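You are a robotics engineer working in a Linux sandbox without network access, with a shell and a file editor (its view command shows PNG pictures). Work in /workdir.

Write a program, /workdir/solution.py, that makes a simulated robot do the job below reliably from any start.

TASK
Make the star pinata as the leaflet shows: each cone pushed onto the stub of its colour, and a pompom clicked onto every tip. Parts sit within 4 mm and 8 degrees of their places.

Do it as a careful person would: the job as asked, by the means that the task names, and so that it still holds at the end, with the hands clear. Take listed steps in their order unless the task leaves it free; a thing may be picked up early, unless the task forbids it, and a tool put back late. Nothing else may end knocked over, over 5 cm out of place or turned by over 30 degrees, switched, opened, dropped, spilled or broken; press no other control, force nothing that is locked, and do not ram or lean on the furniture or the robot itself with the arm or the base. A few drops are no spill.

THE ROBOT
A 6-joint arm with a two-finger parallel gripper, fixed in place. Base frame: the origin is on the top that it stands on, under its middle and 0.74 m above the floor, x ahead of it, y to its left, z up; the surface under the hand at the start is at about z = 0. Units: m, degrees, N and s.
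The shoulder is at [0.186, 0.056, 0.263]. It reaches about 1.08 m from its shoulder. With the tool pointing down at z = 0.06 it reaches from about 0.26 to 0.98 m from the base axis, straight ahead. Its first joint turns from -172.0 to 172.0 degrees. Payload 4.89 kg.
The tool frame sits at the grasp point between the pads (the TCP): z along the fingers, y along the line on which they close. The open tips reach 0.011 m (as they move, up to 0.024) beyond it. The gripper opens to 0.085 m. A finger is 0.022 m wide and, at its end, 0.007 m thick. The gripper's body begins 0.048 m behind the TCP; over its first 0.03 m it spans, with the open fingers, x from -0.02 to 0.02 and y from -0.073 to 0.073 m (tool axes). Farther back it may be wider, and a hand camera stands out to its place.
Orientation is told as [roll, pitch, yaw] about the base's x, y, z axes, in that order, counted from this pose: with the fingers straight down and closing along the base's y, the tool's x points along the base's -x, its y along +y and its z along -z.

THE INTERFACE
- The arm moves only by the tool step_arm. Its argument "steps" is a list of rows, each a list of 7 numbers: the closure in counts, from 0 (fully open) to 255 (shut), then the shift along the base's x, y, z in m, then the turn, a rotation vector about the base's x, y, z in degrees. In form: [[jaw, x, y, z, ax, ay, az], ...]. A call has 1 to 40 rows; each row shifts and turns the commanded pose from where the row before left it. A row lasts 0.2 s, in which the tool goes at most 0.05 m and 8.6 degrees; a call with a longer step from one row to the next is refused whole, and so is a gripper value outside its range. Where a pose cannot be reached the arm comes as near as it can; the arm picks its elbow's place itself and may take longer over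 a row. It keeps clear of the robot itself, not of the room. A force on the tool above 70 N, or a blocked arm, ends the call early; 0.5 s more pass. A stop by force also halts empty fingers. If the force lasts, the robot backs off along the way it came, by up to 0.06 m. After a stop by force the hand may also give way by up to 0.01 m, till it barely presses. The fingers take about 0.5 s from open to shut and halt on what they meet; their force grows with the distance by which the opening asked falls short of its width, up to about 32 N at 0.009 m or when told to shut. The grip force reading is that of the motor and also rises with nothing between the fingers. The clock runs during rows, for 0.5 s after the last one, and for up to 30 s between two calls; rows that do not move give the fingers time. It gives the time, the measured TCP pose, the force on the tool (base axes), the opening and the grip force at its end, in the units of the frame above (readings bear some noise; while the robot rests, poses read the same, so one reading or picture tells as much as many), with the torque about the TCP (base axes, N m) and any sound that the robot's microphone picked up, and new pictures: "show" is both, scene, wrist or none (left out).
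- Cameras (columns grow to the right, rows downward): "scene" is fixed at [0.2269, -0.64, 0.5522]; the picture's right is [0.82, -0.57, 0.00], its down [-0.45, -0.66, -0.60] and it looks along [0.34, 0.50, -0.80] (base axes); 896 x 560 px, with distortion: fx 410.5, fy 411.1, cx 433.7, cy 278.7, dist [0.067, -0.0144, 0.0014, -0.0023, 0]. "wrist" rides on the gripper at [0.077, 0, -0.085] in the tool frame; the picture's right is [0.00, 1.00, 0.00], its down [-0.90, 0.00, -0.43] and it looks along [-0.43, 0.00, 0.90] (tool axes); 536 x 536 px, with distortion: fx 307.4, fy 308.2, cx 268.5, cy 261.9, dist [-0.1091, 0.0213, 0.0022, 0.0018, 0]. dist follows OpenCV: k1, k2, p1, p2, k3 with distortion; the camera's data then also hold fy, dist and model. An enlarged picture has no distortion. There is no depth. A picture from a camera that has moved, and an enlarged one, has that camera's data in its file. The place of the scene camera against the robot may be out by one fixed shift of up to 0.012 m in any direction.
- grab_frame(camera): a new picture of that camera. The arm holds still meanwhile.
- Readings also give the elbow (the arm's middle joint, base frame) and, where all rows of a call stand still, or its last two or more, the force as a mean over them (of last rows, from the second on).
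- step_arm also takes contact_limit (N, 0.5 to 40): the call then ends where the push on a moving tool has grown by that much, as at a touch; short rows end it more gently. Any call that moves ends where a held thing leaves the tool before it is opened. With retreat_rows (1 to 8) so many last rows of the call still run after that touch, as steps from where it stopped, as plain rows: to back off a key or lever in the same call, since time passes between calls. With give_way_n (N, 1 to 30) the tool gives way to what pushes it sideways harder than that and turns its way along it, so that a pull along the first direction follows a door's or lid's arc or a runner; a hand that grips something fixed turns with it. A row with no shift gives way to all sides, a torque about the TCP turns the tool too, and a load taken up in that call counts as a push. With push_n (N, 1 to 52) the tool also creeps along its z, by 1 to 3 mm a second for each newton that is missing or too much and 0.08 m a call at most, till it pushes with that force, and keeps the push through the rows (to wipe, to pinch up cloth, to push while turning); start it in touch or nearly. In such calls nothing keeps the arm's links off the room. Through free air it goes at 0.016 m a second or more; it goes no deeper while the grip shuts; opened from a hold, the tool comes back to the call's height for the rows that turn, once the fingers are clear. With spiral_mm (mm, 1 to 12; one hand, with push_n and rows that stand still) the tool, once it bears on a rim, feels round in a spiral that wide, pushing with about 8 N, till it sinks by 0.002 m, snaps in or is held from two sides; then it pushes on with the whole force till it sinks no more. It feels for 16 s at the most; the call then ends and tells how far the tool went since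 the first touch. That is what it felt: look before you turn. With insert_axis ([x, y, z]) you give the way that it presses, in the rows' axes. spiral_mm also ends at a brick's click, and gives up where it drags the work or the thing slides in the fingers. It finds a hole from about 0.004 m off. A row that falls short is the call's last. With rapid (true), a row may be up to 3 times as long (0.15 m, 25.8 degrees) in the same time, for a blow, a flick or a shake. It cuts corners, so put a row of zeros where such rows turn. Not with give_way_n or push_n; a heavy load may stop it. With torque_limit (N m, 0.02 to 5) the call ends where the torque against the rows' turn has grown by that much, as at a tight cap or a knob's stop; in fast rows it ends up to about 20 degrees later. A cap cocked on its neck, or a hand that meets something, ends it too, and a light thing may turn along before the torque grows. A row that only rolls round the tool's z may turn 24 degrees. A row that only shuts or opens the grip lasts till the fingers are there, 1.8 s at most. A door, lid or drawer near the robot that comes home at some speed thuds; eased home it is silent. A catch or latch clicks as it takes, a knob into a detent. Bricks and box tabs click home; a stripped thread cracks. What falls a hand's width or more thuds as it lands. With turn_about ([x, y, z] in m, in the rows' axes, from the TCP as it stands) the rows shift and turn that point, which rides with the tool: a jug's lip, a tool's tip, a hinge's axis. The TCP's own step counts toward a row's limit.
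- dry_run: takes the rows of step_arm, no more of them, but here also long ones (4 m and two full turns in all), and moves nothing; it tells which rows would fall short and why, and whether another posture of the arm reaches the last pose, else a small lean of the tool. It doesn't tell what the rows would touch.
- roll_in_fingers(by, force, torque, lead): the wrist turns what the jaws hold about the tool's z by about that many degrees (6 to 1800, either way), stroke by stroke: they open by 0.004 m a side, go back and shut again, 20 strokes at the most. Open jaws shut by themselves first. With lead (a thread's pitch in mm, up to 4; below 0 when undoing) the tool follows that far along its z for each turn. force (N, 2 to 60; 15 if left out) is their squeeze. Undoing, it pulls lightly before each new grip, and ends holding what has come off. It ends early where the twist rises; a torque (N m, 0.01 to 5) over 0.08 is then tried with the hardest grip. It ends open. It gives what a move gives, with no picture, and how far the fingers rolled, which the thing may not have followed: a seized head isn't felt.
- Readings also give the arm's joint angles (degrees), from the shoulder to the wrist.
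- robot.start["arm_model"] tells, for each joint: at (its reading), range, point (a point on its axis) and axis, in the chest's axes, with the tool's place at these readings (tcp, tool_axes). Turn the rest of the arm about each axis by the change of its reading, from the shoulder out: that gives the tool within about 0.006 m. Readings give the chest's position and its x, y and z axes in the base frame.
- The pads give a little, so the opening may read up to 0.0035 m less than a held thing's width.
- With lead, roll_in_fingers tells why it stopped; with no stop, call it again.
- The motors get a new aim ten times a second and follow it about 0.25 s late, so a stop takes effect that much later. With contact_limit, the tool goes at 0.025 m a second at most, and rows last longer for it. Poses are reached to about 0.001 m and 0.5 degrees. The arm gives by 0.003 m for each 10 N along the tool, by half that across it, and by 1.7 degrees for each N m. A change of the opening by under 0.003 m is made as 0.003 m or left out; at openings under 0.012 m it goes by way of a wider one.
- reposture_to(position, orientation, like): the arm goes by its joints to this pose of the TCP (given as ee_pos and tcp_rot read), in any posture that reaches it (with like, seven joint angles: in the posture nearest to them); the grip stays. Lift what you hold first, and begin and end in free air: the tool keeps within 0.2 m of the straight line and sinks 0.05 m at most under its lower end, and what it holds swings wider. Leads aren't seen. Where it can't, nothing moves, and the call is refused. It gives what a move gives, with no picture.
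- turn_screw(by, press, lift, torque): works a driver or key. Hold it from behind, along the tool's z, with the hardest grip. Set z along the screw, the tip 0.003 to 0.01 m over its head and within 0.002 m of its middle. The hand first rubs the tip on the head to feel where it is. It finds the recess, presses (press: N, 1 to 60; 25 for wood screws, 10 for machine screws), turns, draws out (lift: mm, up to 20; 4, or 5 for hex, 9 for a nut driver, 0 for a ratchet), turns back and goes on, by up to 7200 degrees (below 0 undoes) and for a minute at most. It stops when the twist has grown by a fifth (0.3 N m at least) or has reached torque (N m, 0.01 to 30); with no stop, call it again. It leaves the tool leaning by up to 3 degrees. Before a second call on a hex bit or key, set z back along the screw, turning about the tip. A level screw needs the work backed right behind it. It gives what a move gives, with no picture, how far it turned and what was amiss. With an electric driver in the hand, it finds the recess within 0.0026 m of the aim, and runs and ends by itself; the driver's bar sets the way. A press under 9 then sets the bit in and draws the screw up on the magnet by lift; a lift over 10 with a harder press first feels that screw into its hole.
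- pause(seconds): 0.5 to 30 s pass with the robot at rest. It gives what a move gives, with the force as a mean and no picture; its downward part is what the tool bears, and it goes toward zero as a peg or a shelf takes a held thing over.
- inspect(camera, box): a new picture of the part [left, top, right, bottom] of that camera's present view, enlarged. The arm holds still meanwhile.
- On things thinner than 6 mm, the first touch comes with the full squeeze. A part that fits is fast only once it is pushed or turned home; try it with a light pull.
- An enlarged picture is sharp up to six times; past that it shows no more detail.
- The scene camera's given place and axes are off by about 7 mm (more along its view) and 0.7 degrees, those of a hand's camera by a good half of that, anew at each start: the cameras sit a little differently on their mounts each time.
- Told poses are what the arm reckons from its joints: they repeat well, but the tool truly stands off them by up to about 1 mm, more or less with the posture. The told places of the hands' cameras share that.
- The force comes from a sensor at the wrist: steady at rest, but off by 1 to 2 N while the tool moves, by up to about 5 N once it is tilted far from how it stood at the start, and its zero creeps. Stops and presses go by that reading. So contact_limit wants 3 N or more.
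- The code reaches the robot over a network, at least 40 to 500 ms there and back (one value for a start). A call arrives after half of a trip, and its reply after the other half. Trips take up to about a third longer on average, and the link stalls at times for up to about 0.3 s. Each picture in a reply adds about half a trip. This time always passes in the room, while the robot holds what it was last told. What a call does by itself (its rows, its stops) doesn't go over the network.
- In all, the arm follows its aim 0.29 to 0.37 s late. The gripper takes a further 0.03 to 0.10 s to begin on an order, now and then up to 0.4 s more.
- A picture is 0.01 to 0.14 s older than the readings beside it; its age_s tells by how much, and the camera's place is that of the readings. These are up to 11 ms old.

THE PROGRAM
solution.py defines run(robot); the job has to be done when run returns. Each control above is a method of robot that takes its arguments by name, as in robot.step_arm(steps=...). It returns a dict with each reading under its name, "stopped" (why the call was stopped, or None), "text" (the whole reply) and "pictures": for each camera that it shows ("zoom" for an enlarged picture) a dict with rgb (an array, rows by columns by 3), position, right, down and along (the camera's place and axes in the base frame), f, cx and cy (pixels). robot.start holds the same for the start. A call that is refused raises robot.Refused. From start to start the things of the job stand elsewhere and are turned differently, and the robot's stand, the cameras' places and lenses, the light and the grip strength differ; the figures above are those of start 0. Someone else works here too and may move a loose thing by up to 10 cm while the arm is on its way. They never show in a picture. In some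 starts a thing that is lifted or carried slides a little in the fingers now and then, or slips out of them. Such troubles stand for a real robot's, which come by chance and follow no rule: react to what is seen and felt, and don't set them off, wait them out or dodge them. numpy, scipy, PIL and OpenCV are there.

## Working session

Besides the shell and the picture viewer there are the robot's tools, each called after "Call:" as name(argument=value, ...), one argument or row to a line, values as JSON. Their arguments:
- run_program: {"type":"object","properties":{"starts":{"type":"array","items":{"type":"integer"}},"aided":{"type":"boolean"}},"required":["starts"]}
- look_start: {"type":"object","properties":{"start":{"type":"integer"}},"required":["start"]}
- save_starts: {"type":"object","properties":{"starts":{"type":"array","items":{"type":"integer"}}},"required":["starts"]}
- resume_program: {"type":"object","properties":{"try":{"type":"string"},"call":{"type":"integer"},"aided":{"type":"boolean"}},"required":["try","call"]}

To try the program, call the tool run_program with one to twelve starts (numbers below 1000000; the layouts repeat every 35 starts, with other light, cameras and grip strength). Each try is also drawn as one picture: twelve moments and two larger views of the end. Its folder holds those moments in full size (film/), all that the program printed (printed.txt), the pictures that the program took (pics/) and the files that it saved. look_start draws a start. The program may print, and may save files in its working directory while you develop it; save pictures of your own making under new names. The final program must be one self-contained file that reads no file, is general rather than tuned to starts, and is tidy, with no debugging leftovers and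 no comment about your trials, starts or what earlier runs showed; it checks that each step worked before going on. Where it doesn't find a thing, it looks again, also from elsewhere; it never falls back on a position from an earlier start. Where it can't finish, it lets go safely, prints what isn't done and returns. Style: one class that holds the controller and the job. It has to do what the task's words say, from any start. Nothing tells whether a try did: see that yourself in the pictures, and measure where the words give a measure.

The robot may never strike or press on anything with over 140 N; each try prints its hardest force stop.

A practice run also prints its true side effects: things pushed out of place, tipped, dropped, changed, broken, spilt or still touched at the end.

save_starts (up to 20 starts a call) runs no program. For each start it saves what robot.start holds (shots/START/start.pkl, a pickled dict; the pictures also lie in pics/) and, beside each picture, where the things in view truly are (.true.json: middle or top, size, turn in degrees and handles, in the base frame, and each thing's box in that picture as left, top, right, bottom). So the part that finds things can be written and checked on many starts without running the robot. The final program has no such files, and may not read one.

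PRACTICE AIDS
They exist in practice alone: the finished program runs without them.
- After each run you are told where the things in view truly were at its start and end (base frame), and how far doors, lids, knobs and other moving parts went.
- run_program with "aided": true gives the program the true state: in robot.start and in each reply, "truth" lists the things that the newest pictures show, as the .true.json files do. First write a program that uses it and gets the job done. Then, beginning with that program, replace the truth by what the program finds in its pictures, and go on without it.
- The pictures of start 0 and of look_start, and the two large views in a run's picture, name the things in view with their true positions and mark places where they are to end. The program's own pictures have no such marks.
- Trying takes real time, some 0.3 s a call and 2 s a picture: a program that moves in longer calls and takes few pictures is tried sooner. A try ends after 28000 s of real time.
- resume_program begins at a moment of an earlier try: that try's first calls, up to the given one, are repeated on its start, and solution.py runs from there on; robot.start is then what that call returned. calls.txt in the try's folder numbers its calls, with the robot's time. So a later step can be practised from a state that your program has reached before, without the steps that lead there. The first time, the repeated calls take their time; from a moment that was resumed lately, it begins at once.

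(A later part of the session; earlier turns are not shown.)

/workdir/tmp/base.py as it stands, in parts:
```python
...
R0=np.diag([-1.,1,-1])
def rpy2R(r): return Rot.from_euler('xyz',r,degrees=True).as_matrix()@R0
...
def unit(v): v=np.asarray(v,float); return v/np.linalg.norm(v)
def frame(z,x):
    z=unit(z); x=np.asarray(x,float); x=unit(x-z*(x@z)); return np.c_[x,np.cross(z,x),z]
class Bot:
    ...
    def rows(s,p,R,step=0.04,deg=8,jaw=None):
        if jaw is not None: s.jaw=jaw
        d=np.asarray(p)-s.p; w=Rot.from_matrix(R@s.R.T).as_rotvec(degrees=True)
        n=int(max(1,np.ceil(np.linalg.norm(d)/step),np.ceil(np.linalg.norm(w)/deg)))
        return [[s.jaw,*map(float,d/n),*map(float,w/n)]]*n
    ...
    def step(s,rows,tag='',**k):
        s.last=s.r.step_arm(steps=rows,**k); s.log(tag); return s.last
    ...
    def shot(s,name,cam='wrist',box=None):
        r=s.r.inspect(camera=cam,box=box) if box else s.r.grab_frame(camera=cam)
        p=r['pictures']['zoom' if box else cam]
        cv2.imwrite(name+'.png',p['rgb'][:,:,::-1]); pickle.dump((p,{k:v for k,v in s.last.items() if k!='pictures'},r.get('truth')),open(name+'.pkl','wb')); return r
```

View /workdir/tmp/a.png

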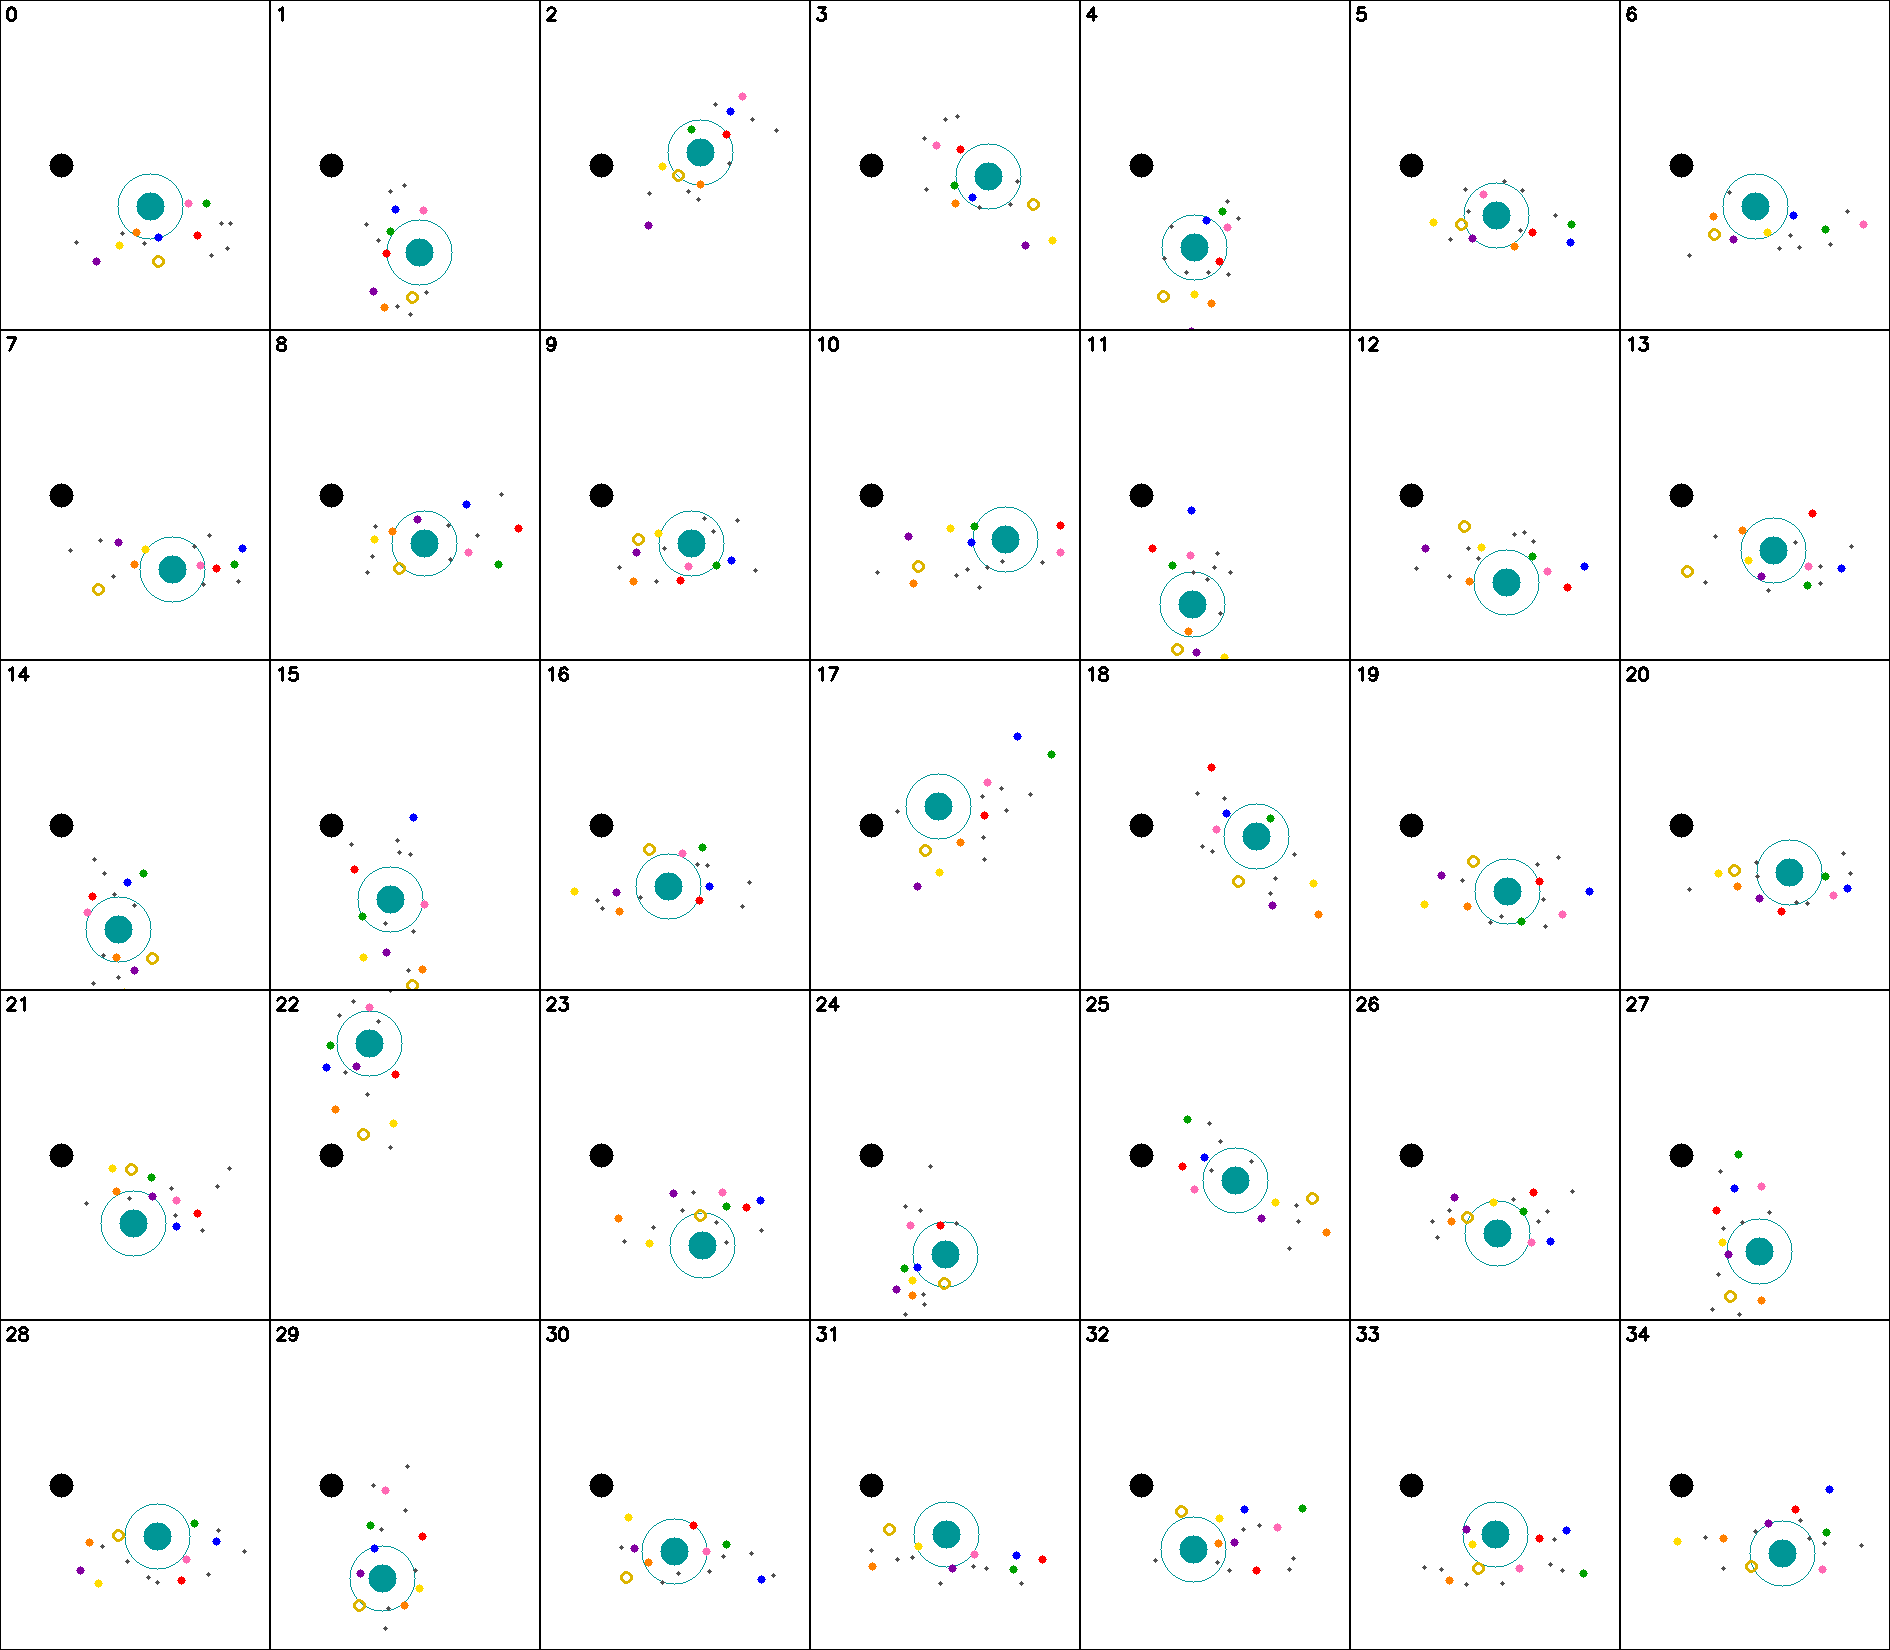

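```bash
cd /workdir; cat >> tmp/base.py <<'E'
def Rx(a): return Rot.from_euler('x',a,degrees=True).as_matrix()
def Ry(a): return Rot.from_euler('y',a,degrees=True).as_matrix()
def Rz(a): return Rot.from_euler('z',a,degrees=True).as_matrix()
def ik(p,R):
    W=p-0.242*R[:,2]-[0.06,0,0.263]
    rho=np.hypot(W[0],W[1])
    if rho<0.135: return None
    q1=np.degrees(np.arctan2(W[1],W[0])-np.arcsin(0.134/rho))
    th,b,c=Rot.from_matrix(Rz(-q1)@R@R0).as_euler('YXZ',degrees=True)
    f=np.sqrt(rho**2-0.134**2)-0.1*np.cos(np.radians(th)); z=W[2]+0.1*np.sin(np.radians(th))
    c3=(f*f+z*z-0.425**2-0.392**2)/(2*0.425*0.392)
    if abs(c3)>1: return None
    q3=np.arccos(c3); q2=np.arctan2(f,z)-np.arctan2(0.392*np.sin(q3),0.425+0.392*np.cos(q3))
    q2,q3=np.degrees([q2,q3])
    return np.array([q1,q2,q3,q2+q3-th,90-b,-c])
def dirv(az,el): return np.array([np.cos(np.radians(az))*np.cos(np.radians(el)),np.sin(np.radians(az))*np.cos(np.radians(el)),np.sin(np.radians(el))])
CAM=np.array([0.077,0,-0.085])
def look(target,az,el,d):
    v=dirv(az,el); Rk=frame(-v,[0,0,1] if el<89 else dirv(az,0))@Ry(25.5)
    return np.asarray(target)+d*v-Rk@CAM,Rk
def jgo(b,p,R,tag='',**k):
    q0=np.array(b.last['joint angles'])[[0,1,3,4,5,6]]; q1=ik(np.asarray(p,float),R); assert q1 is not None
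    n=int(np.abs(q1-q0).max()/5)+1; P,Q=b.p,b.R; rows=[]
    for i in range(1,n+1):
        pi,Ri=fk(q0+(q1-q0)*i/n)
        d=pi-P; w=Rot.from_matrix(Ri@Q.T).as_rotvec(degrees=True); m=int(max(1,np.ceil(np.linalg.norm(d)/0.045),np.ceil(np.linalg.norm(w)/8)))
        rows+=[[b.jaw,*map(float,d/m),*map(float,w/m)]]*m; P,Q=pi,Ri
    for i in range(0,len(rows),40): b.step(rows[i:i+40],tag=tag,**k)
def fk(q):
    th=q[1]+q[2]-q[3]; s,c=np.sin(np.radians([q[1],q[1]+q[2],th])),np.cos(np.radians([q[1],q[1]+q[2],th]))
    W=Rz(q[0])@np.array([0.425*s[0]+0.392*s[1]+0.1*c[2],0.134,0.425*c[0]+0.392*c[1]-0.1*s[2]])+[0.06,0,0.263]
    R=Rz(q[0])@Ry(th)@Rx(90-q[4])@Rz(-q[5])@R0
    return W+0.242*R[:,2],R
E
cat > tmp/t.py <<'E'
exec(open('tmp/base.py').read())
print(ik(np.array([0.6767,-0.4132,0.3099]),rpy2R([-0.3,25.5,-0.2])), fk([-39.1,52.2,32.1,64.1,105.9,-36.1])[0])
L=pickle.load(open('tmp/layouts.pkl','rb'))
for x in L[28]: print(x['name'],x['centre'],x['yaw'])
for az in range(0,360,30):
    p,R=look([0.566,-0.288,0.11],az,15,0.3); print(az,p.round(3),None if ik(p,R) is None else ik(p,R).round())
im=pickle.load(open('shots/28/start.pkl','rb'))['pictures']['scene']['rgb']; cv2.imwrite('tmp/a.png',im[:,:,::-1])
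E
python3 tmp/t.py
```

```text
[-39.05217082  52.17239716  32.08905868  64.06724202 105.91072145
 -36.06899137] [ 0.67647698 -0.4137578   0.30946284]
pinata ball [0.566, -0.288, 0.092] 36.0
red cone [0.694, -0.531, 0.05] -107.0
yellow cone [0.253, -0.547, 0.05] 76.0
blue cone [0.876, -0.314, 0.05] -111.0
orange cone [0.21, -0.32, 0.05] -106.0
green cone [0.761, -0.213, 0.05] 64.0
purple cone [0.161, -0.471, 0.05] -92.0
pink cone [0.721, -0.413, 0.05] -169.0
gold rosette [0.36, -0.282, 0.005] -103.0
white pompom [0.409, -0.424, 0.013] 113.0
white pompom [0.278, -0.341, 0.013] -144.0
white pompom [0.567, -0.542, 0.013] 108.0
white pompom [0.521, -0.515, 0.013] -74.0
white pompom [0.834, -0.497, 0.013] 74.0
white pompom [1.022, -0.371, 0.013] -111.0
white pompom [0.887, -0.252, 0.013] 49.0
0 [ 0.758 -0.288  0.127] None
30 [ 0.732 -0.192  0.127] None
60 [ 0.662 -0.122  0.127] [ -4.  76.  44.   7. 152.  20.]
90 [ 0.566 -0.096  0.127] [  1.  68.  79. -28. 169.  85.]
120 [ 0.47  -0.122  0.127] [-10.  76. 120. 303. 139. 168.]
150 [ 0.4   -0.192  0.127] [ -90.   96.  138.  344.   31. -162.]
180 [ 0.374 -0.288  0.127] [-102.   48.  130.   46.   16.  -41.]
210 [ 0.4   -0.384  0.127] [-90.  53.  97.  40.  32. -17.]
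240 [ 0.47  -0.454  0.127] [-77.  72.  51.  19.  48. -10.]
270 [ 0.566 -0.48   0.127] None
300 [ 0.662 -0.454  0.127] None
330 [ 0.732 -0.384  0.127] None
```

View /workdir/tmp/a.png

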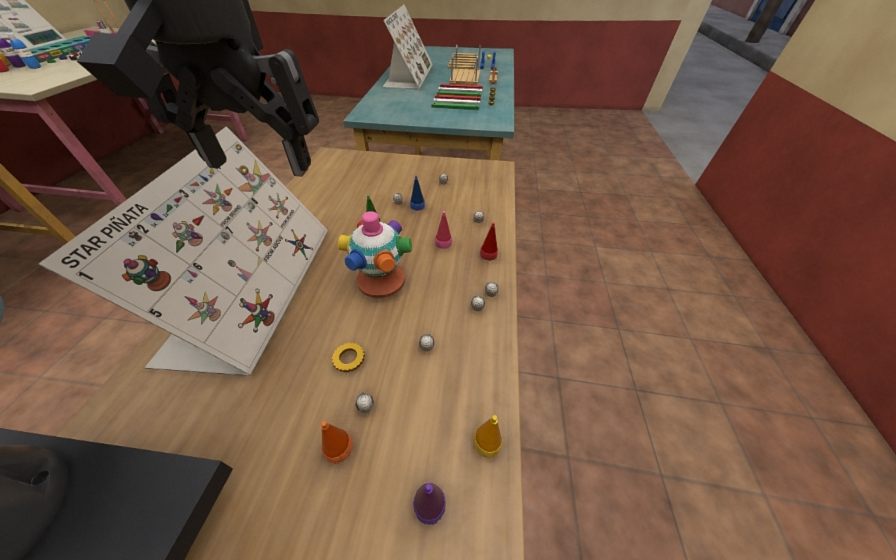

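```bash
cd /workdir; cat tmp/base.py > solution.py; cat >> solution.py <<'E'
def proj(pic,X):
    d=np.asarray(X)-pic['position']; z=d@pic['along']; return np.array([pic['cx']+pic['f']*(d@pic['right'])/z,pic['cy']+pic['f']*(d@pic['down'])/z])
def zoom(b,name,X,half,cam='wrist'):
    pic=b.r.grab_frame(camera=cam)['pictures'][cam]
    u=proj(pic,X); h=half*pic['f']/((np.asarray(X)-pic['position'])@pic['along'])
    return b.shot(name,cam,[int(max(0,u[0]-h)),int(max(0,u[1]-h)),int(u[0]+h),int(u[1]+h)])
def run(robot):
    b=Bot(robot)
    C=np.array([0.566,-0.288,0.0])
    for k,yaw in enumerate((0,-90,90,-180)):
        jgo(b,[0.45,-0.5,0.2],Rz(yaw)@R0)
        zoom(b,f'hand{k}',b.p+[0,0,0.1],0.14,'scene')
    jgo(b,[0.45,-0.45,0.3],R0)
    for k,(az,el) in enumerate([(246,25),(216,25),(246,55),(186,45),(180,90)]):
        p,R=look(C+[0,0,0.1],az,el,0.3)
        jgo(b,p+[0,0,0.1],R); jgo(b,p,R)
        zoom(b,f'ball{k}',C+[0,0,0.095],0.105)
        jgo(b,p+[0,0,0.1],R)
    for k,(X,h,az,el) in enumerate([([0.694,-0.531,0.05],0.06,180,20),([0.694,-0.531,0.05],0.06,200,60),([0.567,-0.542,0.013],0.025,200,35),([0.36,-0.282,0.005],0.035,240,50)]):
        p,R=look(X,az,el,0.26)
        jgo(b,p+[0,0,0.15],R); jgo(b,p,R)
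        zoom(b,f'part{k}',X,h)
        jgo(b,p+[0,0,0.15],R)
    for k,(X,az,el,d) in enumerate([([0.05,0,0.1],-50,45,0.6),([0.05,-0.1,0.3],-40,10,0.7)]):
        p,R=look(X,az,el,d)
        if ik(p,R) is not None:
            jgo(b,p,R); b.shot(f'base{k}')
E
```

```text
(no output)
```

Call:
run_program(
  starts=[28],
)

```text
start 28: the program ran to its end; ended at 140 s after 62 calls; force stops 0; side effects: none; picture: runs/005_start28/film.png
truly, at the start (base frame, m): pinata ball middle [0.566, -0.288, 0.092], turned 36.0 degrees; red cone middle [0.694, -0.531, 0.05], turned -107.0 degrees; yellow cone middle [0.253, -0.547, 0.05], turned 76.0 degrees; blue cone middle [0.876, -0.314, 0.05], turned -111.0 degrees; orange cone middle [0.21, -0.32, 0.05], turned -106.0 degrees; green cone middle [0.761, -0.213, 0.05], turned 64.0 degrees; purple cone middle [0.161, -0.471, 0.05], turned -92.0 degrees; pink cone middle [0.721, -0.413, 0.05], turned -169.0 degrees; gold rosette middle [0.36, -0.282, 0.005], turned -103.0 degrees; white pompom middle [0.409, -0.424, 0.013], turned 113.0 degrees; white pompom middle [0.278, -0.341, 0.013], turned -144.0 degrees; white pompom middle [0.567, -0.542, 0.013], turned 108.0 degrees; white pompom middle [0.521, -0.515, 0.013], turned -74.0 degrees; white pompom middle [0.834, -0.497, 0.013], turned 74.0 degrees; white pompom middle [1.022, -0.371, 0.013], turned -111.0 degrees; white pompom middle [0.887, -0.252, 0.013], turned 49.0 degrees
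truly, at the end (base frame, m): pinata ball middle [0.566, -0.288, 0.092], turned 36.0 degrees; red cone middle [0.694, -0.531, 0.05], turned -107.0 degrees; yellow cone middle [0.252, -0.546, 0.05], turned 76.0 degrees; blue cone middle [0.876, -0.314, 0.05], turned -111.0 degrees; orange cone middle [0.21, -0.32, 0.05], turned -106.0 degrees; green cone middle [0.761, -0.213, 0.05], turned 64.0 degrees; purple cone middle [0.161, -0.471, 0.05], turned -92.0 degrees; pink cone middle [0.721, -0.413, 0.05], turned -169.0 degrees; gold rosette middle [0.36, -0.282, 0.005], turned -103.0 degrees; white pompom middle [0.409, -0.424, 0.013], turned 113.0 degrees; white pompom middle [0.278, -0.341, 0.013], turned -144.0 degrees; white pompom middle [0.567, -0.542, 0.013], turned 108.0 degrees; white pompom middle [0.521, -0.515, 0.013], turned -74.0 degrees; white pompom middle [0.834, -0.497, 0.013], turned 74.0 degrees; white pompom middle [1.022, -0.371, 0.013], turned -111.0 degrees; white pompom middle [0.887, -0.252, 0.013], turned 49.0 degrees
e is now the measured one'}
 t 101.2 p [0.5416, -0.5311, 0.22] r [178.7, 84.5, -1.3] F [-3.1, 3.7, 0.4] T [-0.03, 0.14, -0.54] w 0.0853 0.0 stop None {"joints allow a turn about the tool's z of": [330.0, -20.0], 'stops so far': 1}
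 t 110.2 p [0.6084, -0.6288, 0.3096] r [59.8, 18.1, -94.3] F [-1.4, 2.7, -0.1] T [-0.23, -0.1, -0.34] w 0.0853 0.0 stop None {"joints allow a turn about the tool's z of": [130.0, -210.0], 'stops so far': 1}
 t 113.1 p [0.5971, -0.5665, 0.3139] r [0.0, 55.6, -160.1] F [-1.7, 2.3, 0.3] T [-0.25, -0.08, -0.31] w 0.0853 0.0 stop None {"joints allow a turn about the tool's z of": [80.0, -260.0], 'stops so far': 1}
 t 115.0 p [0.5966, -0.5661, 0.1637] r [0.1, 55.6, -159.9] F [-1.7, 2.5, 0.9] T [-0.28, -0.02, -0.34] w 0.0853 0.0 stop None {"joints allow a turn about the tool's z of": [80.0, -260.0], 'stops so far': 1}
 t 117.9 p [0.5965, -0.5659, 0.3136] r [-0.1, 55.1, -160.1] F [-1.4, 2.3, 0.1] T [-0.24, -0.1, -0.3] w 0.0853 0.1 stop None {"joints allow a turn about the tool's z of": [80.0, -260.0], 'stops so far': 1}
 t 121.5 p [0.4338, -0.5909, 0.2218] r [-0.6, 80.5, -160.5] F [-2.6, 3.5, 0.3] T [-0.14, 0.02, -0.55] w 0.0853 0.1 stop None {"joints allow a turn about the tool's z of": [150.0, -200.0], 'stops so far': 1}
 t 123.8 p [0.4337, -0.5902, 0.0721] r [-0.5, 80.7, -160.7] F [-2.8, 3.3, 1.0] T [-0.15, 0.1, -0.52] w 0.0853 0.0 stop None {"joints allow a turn about the tool's z of": [150.0, -200.0], 'stops so far': 1}
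 t 127.1 p [0.4335, -0.5911, 0.2226] r [-0.4, 80.4, -160.2] F [-2.7, 3.9, 0.3] T [-0.16, 0.01, -0.64] w 0.0853 0.1 stop None {"joints allow a turn about the tool's z of": [150.0, -200.0], 'stops so far': 1}
 t 130.0 p [0.2988, -0.3869, 0.2484] r [0.3, 65.6, -120.0] F [-2.3, 2.1, 0.1] T [-0.15, -0.11, -0.35] w 0.0853 0.1 stop None {"joints allow a turn about the tool's z of": [160.0, -180.0], 'stops so far': 1}
 t 131.8 p [0.299, -0.3875, 0.0989] r [0.1, 65.7, -120.0] F [-2.0, 2.8, 0.6] T [-0.27, -0.04, -0.35] w 0.0853 0.0 stop None {"joints allow a turn about the tool's z of": [160.0, -180.0], 'stops so far': 1}
 t 134.7 p [0.2998, -0.3873, 0.2492] r [0.2, 65.2, -119.5] F [-2.3, 1.4, 0.2] T [-0.13, -0.09, -0.29] w 0.0853 0.1 stop None {"joints allow a turn about the tool's z of": [160.0, -180.0], 'stops so far': 1}
 t 138.9 p [0.2874, -0.2832, 0.4227] r [0.0, 70.4, -50.3] F [-1.4, 0.4, -0.4] T [0.0, -0.01, -0.03] w 0.0853 0.1 stop None {"joints allow a turn about the tool's z of": [180.0, -170.0], 'stops so far': 1}
```

```bash
cd /workdir/runs/005_start28; grep -v "stop None {\"joints" printed.txt | cut -c1-500; cat > /workdir/tmp/mk.py <<'E'
import cv2,numpy as np,sys
out,cols,w,h=sys.argv[1],*map(int,sys.argv[2:5]); ims=[]
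for f in sys.argv[5:]:
    im=cv2.imread(f); c=np.zeros((h,w,3),np.uint8)
    if im is not None:
        s=min(w/im.shape[1],h/im.shape[0]); im=cv2.resize(im,(int(im.shape[1]*s),int(im.shape[0]*s)),interpolation=cv2.INTER_AREA); c[:im.shape[0],:im.shape[1]]=im
    cv2.putText(c,f.split('/')[-1][:-4],(3,14),0,.5,(0,255,255),1); ims.append(c)
while len(ims)%cols: ims.append(np.zeros((h,w,3),np.uint8))
cv2.imwrite(out,np.vstack([np.hstack(ims[i:i+cols]) for i in range(0,len(ims),cols)]))
E
python3 /workdir/tmp/mk.py /workdir/tmp/a.png 3 536 536 ball?.png part?.png; python3 /workdir/tmp/mk.py /workdir/tmp/b.png 3 600 420 hand?.png base?.png
```

```text
 t 98.8 p [0.5434, -0.5373, 0.1908] r [178.3, 84.4, -1.6] F [-2.7, 3.8, -0.1] T [-0.01, 0.07, -0.56] w 0.0853 0.1 stop stopped in row 4: the arm was blocked (forearm on something outside); the commanded pose is now the measured one {"joints allow a turn about the tool's z of": [330.0, -20.0], 'the forearm leant on something, up to 62 N': '', 'stops so far': 1, 'stopped in row 4': 'the arm was blocked (forearm on something outside); the commanded pose is now the measured one'}
```

View /workdir/tmp/a.png

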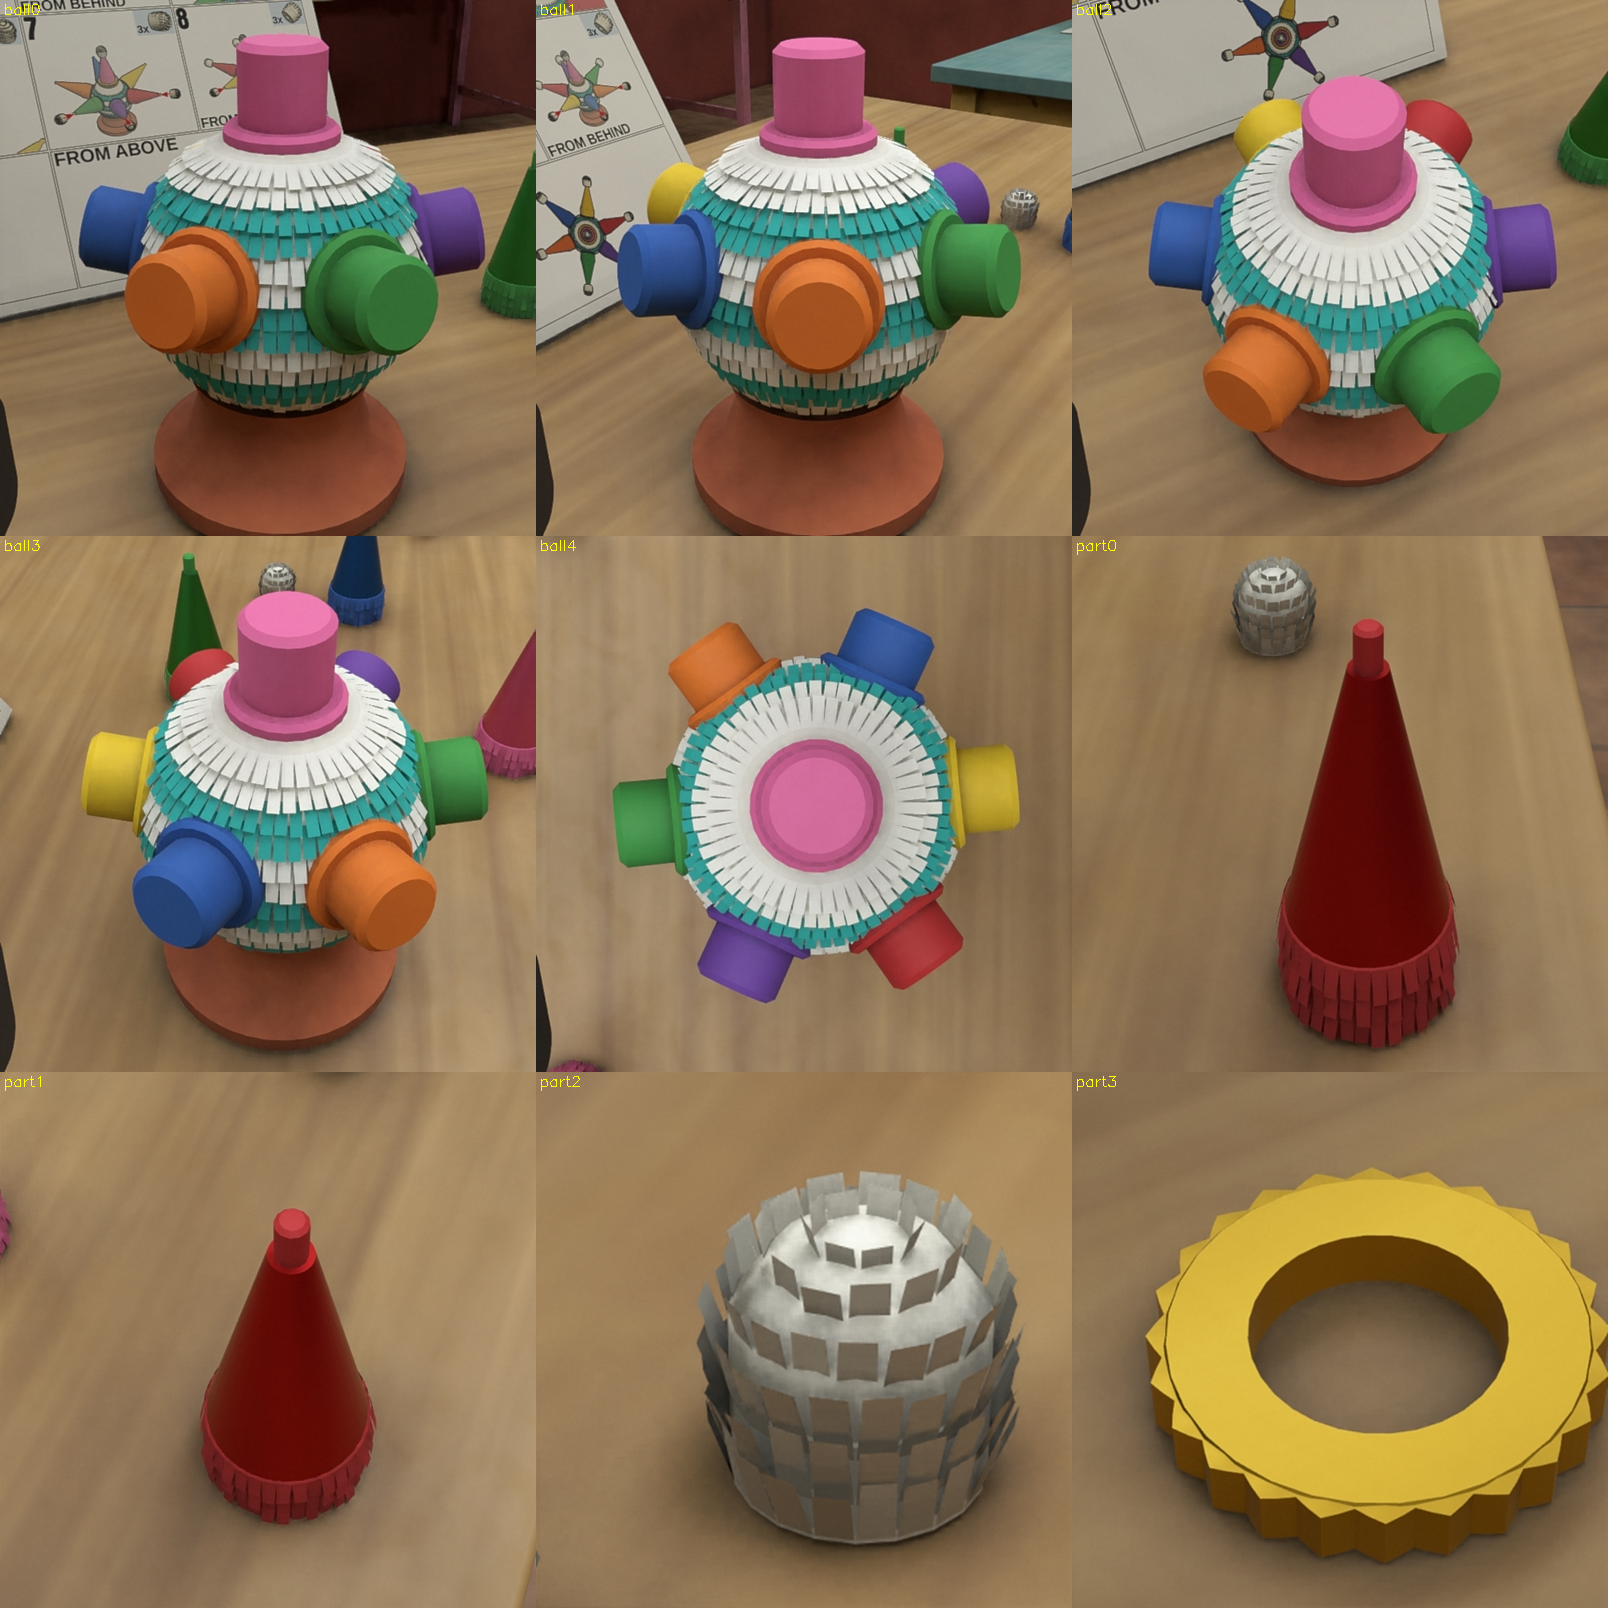

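View /workdir/tmp/b.png

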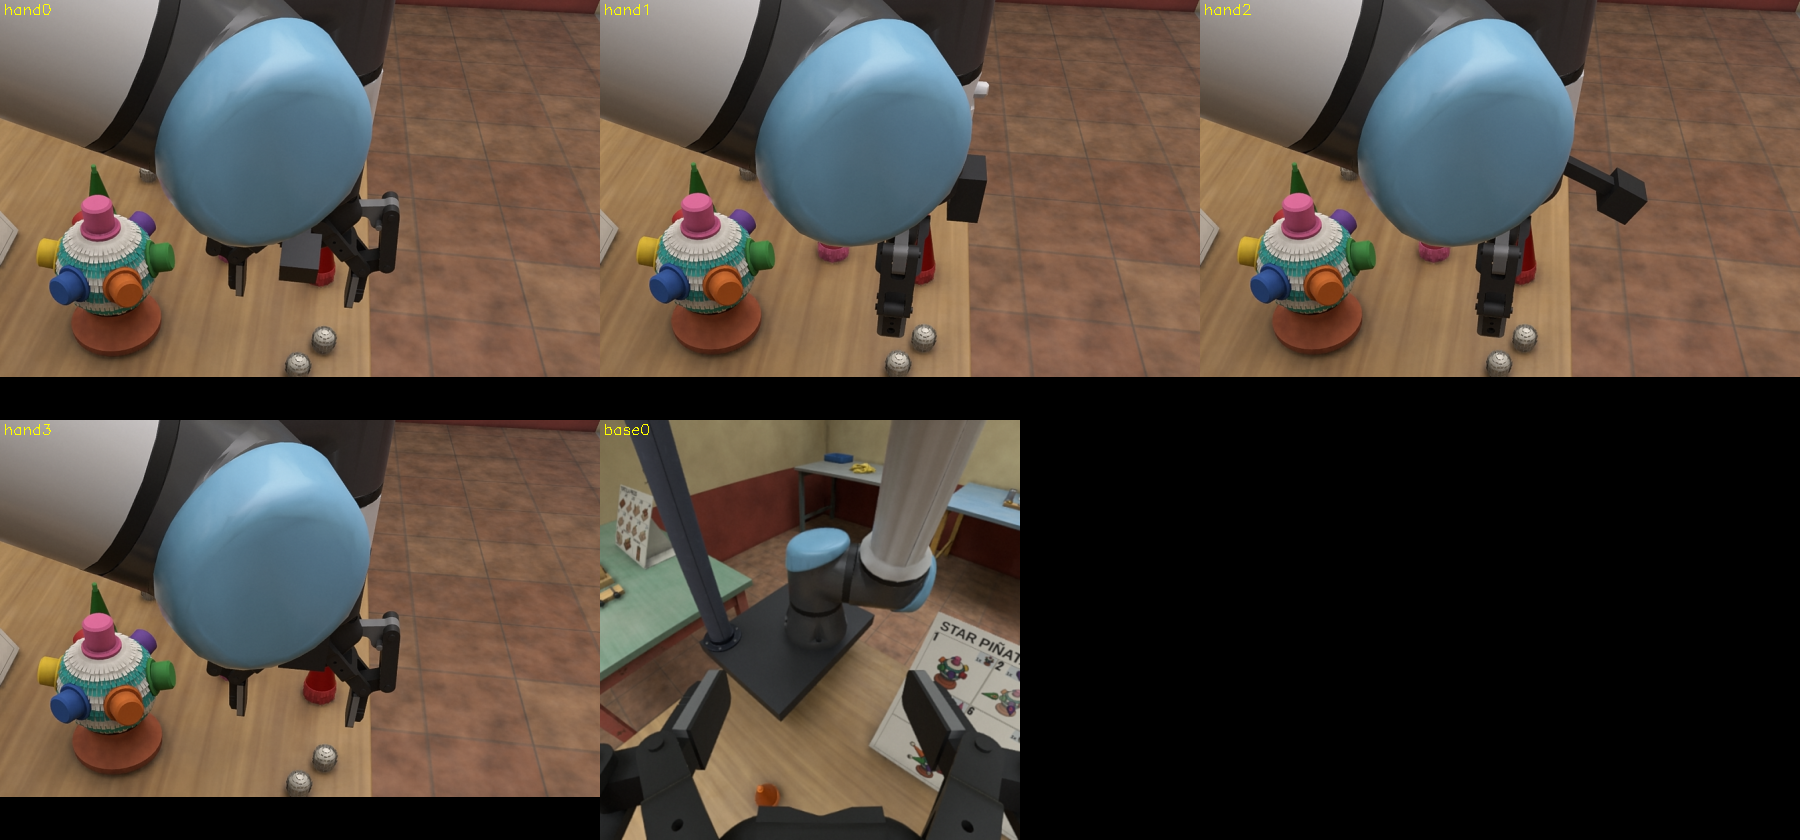

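```bash
cd /workdir; cat > tmp/geo.py <<'E'
exec(open('tmp/base.py').read())
from scipy.optimize import least_squares
from scipy.ndimage import map_coordinates, gaussian_filter
D='runs/005_start28/'
def load(n):
    p,l,_=pickle.load(open(D+n+'.pkl','rb')); p['A']=np.c_[p['right'],p['down'],p['along']]; p['im']=gaussian_filter(p['rgb'].astype(float),(0.8,0.8,0)); return p
def proj(p,X,cal):
    d=((X-p['position'])@p['A']-cal[:3])@Rot.from_rotvec(cal[3:6]).as_matrix()
    return d[...,:2]/d[...,2:]*p['f']+[p['cx'],p['cy']]
def basis(a):
    u=unit(np.cross(a,[0.3,0.5,0.1])); return u,np.cross(a,u)
def circ(O,a,r,h,n=48):
    u,v=basis(a); t=np.arange(n)*2*np.pi/n; N=np.outer(np.cos(t),u)+np.outer(np.sin(t),v); return O+h*a+r*N,np.cross(a,N)
def sil(O,a,r0,h0,r1,h1,C,n=8):
    d=C-O; hc=d@a; e=d-hc*a; rho=np.linalg.norm(e); e/=rho; k=(r1-r0)/(h1-h0); c=np.clip((r0+k*(hc-h0))/rho,-1,1)
    P=[];T=[]
    for s in(1,-1):
        N=c*e+s*np.sqrt(1-c*c)*np.cross(a,e); w=np.linspace(.1,.9,n)[:,None]
        P.append(O+(h0+(h1-h0)*w)*a+(r0+(r1-r0)*w)*N); T.append(np.tile(unit(a+k*N),(n,1)))
    return np.vstack(P),np.vstack(T)
names='x y yaw zc el L r ch rf hf Lt hft'.split()
g0=np.array([0.566,-0.288,36,0.104,10,0.075,0.0155,0.002,0.0205,0.056,0.183,0.157])
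def ballpts(g,C):
    x,y,yaw,zc,el,L,r,ch,rf,hf,Lt,hft=g; O=np.array([x,y,zc]); out=[]
    for k in range(7):
        a,l,h=(dirv(yaw+60*k,el),L,hf) if k<6 else (np.array([0,0,1.]),Lt-zc,hft-zc)
        out+=[circ(O,a,r-ch,l),circ(O,a,r,l-ch),sil(O,a,r,h,r,l-ch,C),circ(O,a,rf,h)]
    return np.vstack([o[0] for o in out]),np.vstack([o[1] for o in out])
def conepts(g,C):
    x,y,H,rp,hp,rs,hb,rb,ch=g; O=np.array([x,y,0]); a=np.array([0,0,1.])
    out=[circ(O,a,rp-ch,H,16),sil(O,a,rp,hp,rp,H-ch,C),circ(O,a,rs,hp,24),sil(O,a,rb,hb,rs,hp,C,20),circ(O,a,rb,hb)]
    return np.vstack([o[0] for o in out]),np.vstack([o[1] for o in out])
def rospts(g,C):
    x,y,H,ri,ro=g; O=np.array([x,y,0]); a=np.array([0,0,1.])
    out=[circ(O,a,ri,H),circ(O,a,ro,H)]
    return np.vstack([o[0] for o in out]),np.vstack([o[1] for o in out])
c0=np.array([0.694,-0.531,0.099,0.003,0.09,0.0042,0.02,0.019,0.0006]); r0=np.array([0.36,-0.282,0.009,0.0168,0.026])
views=[(load(f'ball{k}'),ballpts,slice(6,18)) for k in range(5)]+[(load(f'part{k}'),conepts,slice(18,27)) for k in range(2)]+[(load('part3'),rospts,slice(27,32))]
x=np.r_[np.zeros(6),g0,c0,r0,np.zeros(2*len(views))]
for it,W in enumerate([14,12,10,8,6,5,4,3,3,2,2,2]):
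    obs=[]
    for i,(p,fn,sl) in enumerate(views):
        P,T=fn(x[sl],p['position']); u=proj(p,P,x)+x[32+2*i:34+2*i]; t=proj(p,P+1e-4*T,x)+x[32+2*i:34+2*i]-u; n=np.c_[t[:,1],-t[:,0]]; n/=np.linalg.norm(n,axis=1)[:,None]+1e-12
        s=np.arange(-W-1,W+1.01,.25); q=u[:,None]+s[None,:,None]*n[:,None]
        pr=np.stack([map_coordinates(p['im'][...,c],[q[...,1],q[...,0]],order=1,mode='nearest') for c in range(3)],-1)
        gr=np.linalg.norm(pr[:,8:]-pr[:,:-8],axis=2); j=gr.argmax(1); ok=(j>0)&(j<gr.shape[1]-1)&(gr.max(1)>10)
        obs.append((u+s[4:-4][j][:,None]*n,n,ok))
    def res(x):
        r=[x[:3]/0.004,x[3:6]/0.007,x[32:]/0.3,(x[[26]]-0.0006)/0.0003,(x[[29]]-0.009)/0.0002,(x[[20]]-0.099)/0.0002]
        for i,((p,fn,sl),(e,n,ok)) in enumerate(zip(views,obs)):
            r.append((((proj(p,fn(x[sl],p['position'])[0],x)+x[32+2*i:34+2*i]-e)*n).sum(1))[ok])
        return np.concatenate(r)
    x=least_squares(res,x,loss='cauchy',f_scale=max(.5,W/5),x_scale='jac',max_nfev=10).x
np.set_printoptions(suppress=True,precision=5,linewidth=150)
print('cal',x[:3],np.degrees(x[3:6])); print(dict(zip(names,x[6:18].round(5).tolist()))); print('x,y,H,rp,hp,rs,hb,rb,ch',x[18:27]); print(x[27:32]); print(x[32:])
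for i,(p,fn,sl) in enumerate(views):
    im=p['rgb'][:,:,::-1].copy()
    for u in proj(p,fn(x[sl],p['position'])[0],x)+x[32+2*i:34+2*i]: cv2.circle(im,tuple(np.round(u*16).astype(int).tolist()),12,(255,255,0),-1,cv2.LINE_AA,4)
    cv2.imwrite(f'tmp/o{i}.png',im)
E
time python3 tmp/geo.py; python3 tmp/mk.py tmp/a.png 3 536 536 tmp/o[024567].png
```

```text
cal [-0.00145 -0.00266 -0.01505] [ 0.00441 -0.65448 -0.24479]
{'x': 0.56808, 'y': -0.28772, 'yaw': 35.82143, 'zc': 0.09673, 'el': 14.03413, 'L': 0.0819, 'r': 0.01672, 'ch': 0.00118, 'rf': 0.02322, 'hf': 0.0572, 'Lt': 0.18895, 'hft': 0.15802}
x,y,H,rp,hp,rs,hb,rb,ch [ 0.71248 -0.53478  0.09896 -0.06428  0.07245  0.00449 -0.02387  0.02735 -0.00237]
[ 0.40063 -0.37464  0.03416  0.00913  0.01494]
[  -6.6855    -4.56716   -3.56047   -0.67623   -7.37958    0.97192    0.17953    2.20341   -4.06191  -12.42511  -13.05694   -3.78278  -36.44646
   -1.37634 -731.4787  -356.32172]
real	0m17.489s
user	0m20.189s
sys	0m0.116s
```

View /workdir/tmp/a.png

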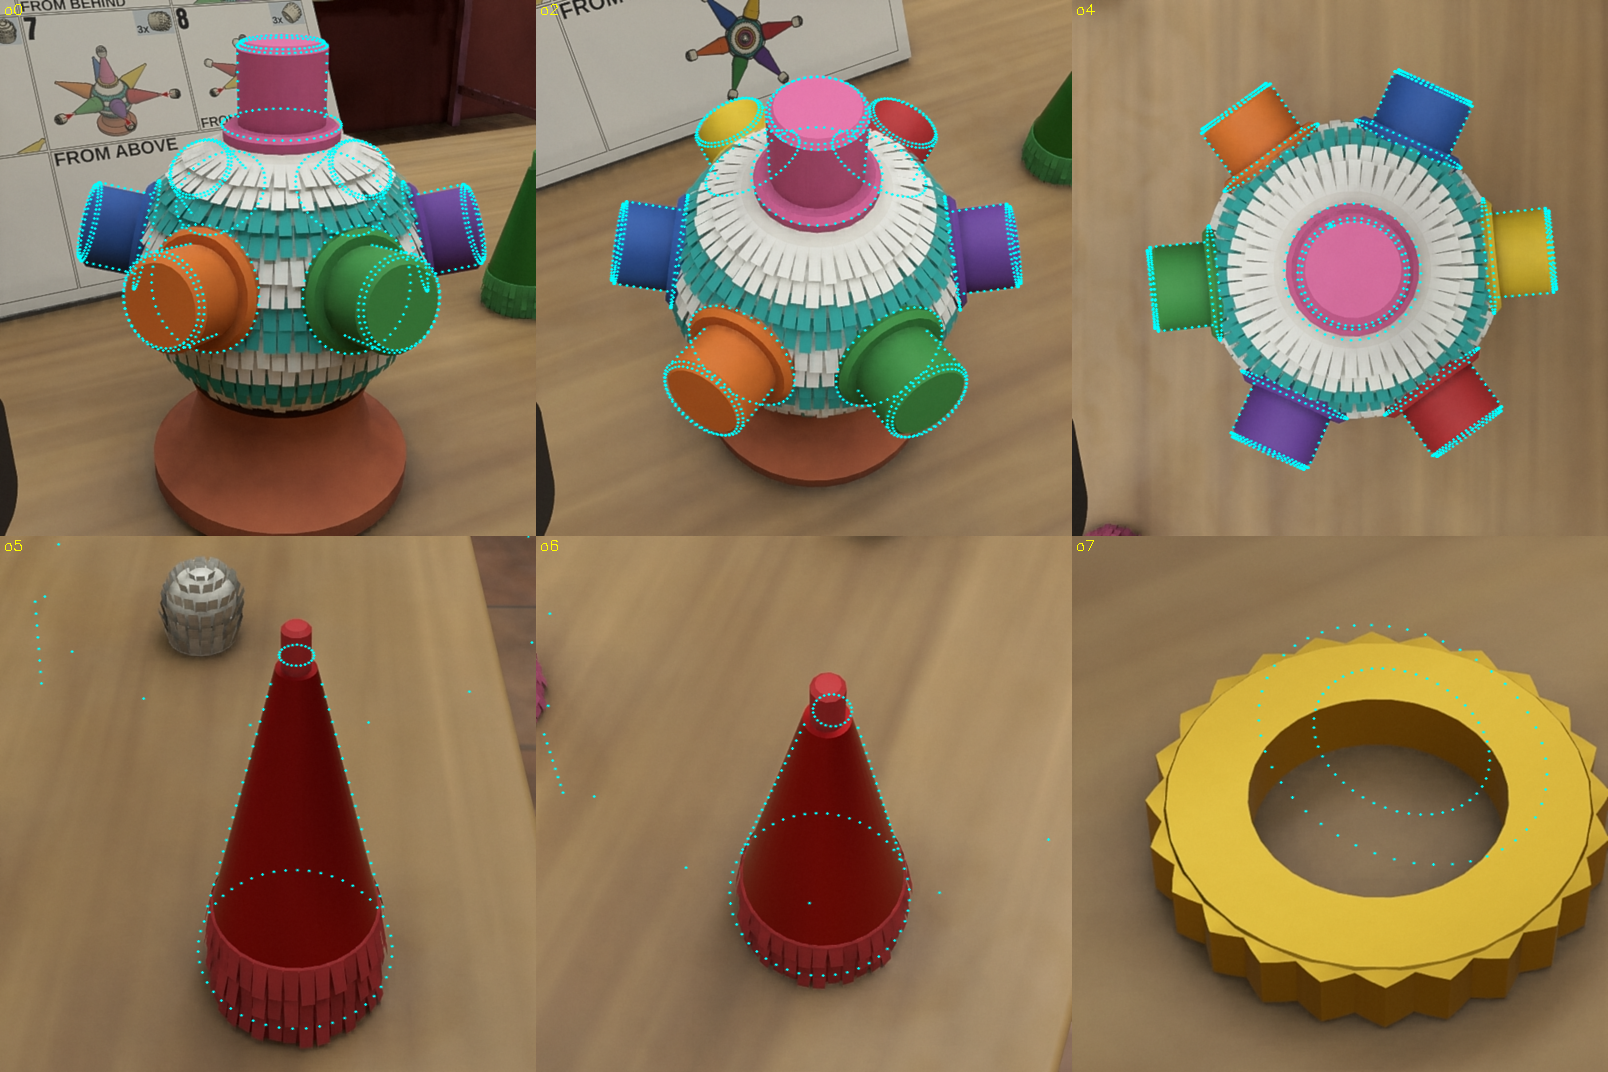

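```bash
cd /workdir; python3 - <<'E'
s=open('tmp/geo.py').read()
s=s.replace("for it,W in enumerate([14,12,10,8,6,5,4,3,3,2,2,2]):","""x[6:18]=[0.566,-0.288,35.8,0.098,14,0.076,0.016,0.002,0.022,0.055,0.183,0.155]
x[18:27]=[0.694,-0.531,0.099,0.003,0.089,0.0044,0.02,0.0185,0.0008]
def hidden(P,g,C):
    x,y,yaw,zc,el,L,r,ch,rf,hf,Lt,hft=g; O=np.array([x,y,zc]); d=C-P; d/=np.linalg.norm(d,axis=1)[:,None]
    Q=P[:,None]+np.arange(0.001,0.15,0.001)[None,:,None]*d[:,None]-O; h=np.linalg.norm(Q,axis=2)<0.056
    for k in range(7):
        a,l=(dirv(yaw+60*k,el),L) if k<6 else (np.array([0,0,1.]),Lt-zc)
        t=Q@a; rr=np.linalg.norm(Q-t[...,None]*a,axis=2); h|=(t>0)&(t<l-.0002)&(rr<np.minimum(r,r-ch+l-t)-.0002)
    return h.any(1)
for it,W in enumerate([14,12,10,8,6,5,4,3,3,2,2,2]):""")
s=s.replace("        obs.append(","""        if i<5: ok&=~hidden(P,x[sl],p['position'])
        obs.append(""")
s=s.replace("s=np.arange(-W-1","W0=W;W=W0*(1 if i<5 else 2);s=np.arange(-W-1").replace("n,ok))\n    def","n,ok));W=W0\n    def")
s=s.replace("r=[x[:3]/0.004,x[3:6]/0.007,x[32:]/0.3,","r=[x[:3]/0.004,x[3:6]/0.007,x[32:]/np.repeat([1]*5+[3]*3,2),(x[[6,7,16,18,19,27,28]]-[0.566,-0.288,0.183,0.694,-0.531,0.36,-0.282])/0.0003,")
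s=s.replace("""            r.append((((proj(p,fn(x[sl],p['position'])[0],x)+x[32+2*i:34+2*i]-e)*n).sum(1))[ok])""","""            v=(((proj(p,fn(x[sl],p['position'])[0],x)+x[32+2*i:34+2*i]-e)*n).sum(1))[ok]; c=max(.5,W/4); r.append(0.5*np.sign(v)*np.sqrt(np.log1p((v/c)**2)))""")
s=s.replace("loss='cauchy',f_scale=max(.5,W/5),","")
open('tmp/geo.py','w').write(s)
E
time python3 tmp/geo.py; python3 tmp/mk.py tmp/a.png 3 536 536 tmp/o[024567].png
```

```text
cal [-0.00196 -0.00029  0.00431] [ 0.02005 -0.44145 -0.3025 ]
{'x': 0.56567, 'y': -0.2888, 'yaw': 35.90071, 'zc': 0.09795, 'el': 11.93067, 'L': 0.07621, 'r': 0.01599, 'ch': 0.00252, 'rf': 0.02178, 'hf': 0.05255, 'Lt': 0.18316, 'hft': -119397333793815.81}
x,y,H,rp,hp,rs,hb,rb,ch [ 0.6936  -0.53158  0.09874  0.00346  0.094    0.00351  0.02262  0.01974  0.00002]
[ 0.36019 -0.28218  0.00898  0.01658  0.02694]
[-0.55837 -2.1178  -0.2906  -0.23383 -0.90053 -0.30718 -0.11138  1.03556  0.28828 -0.34429  4.16849  6.06961 -1.02489  3.22705  2.97462  0.02571]
real	1m0.055s
user	1m8.433s
sys	0m0.270s
```

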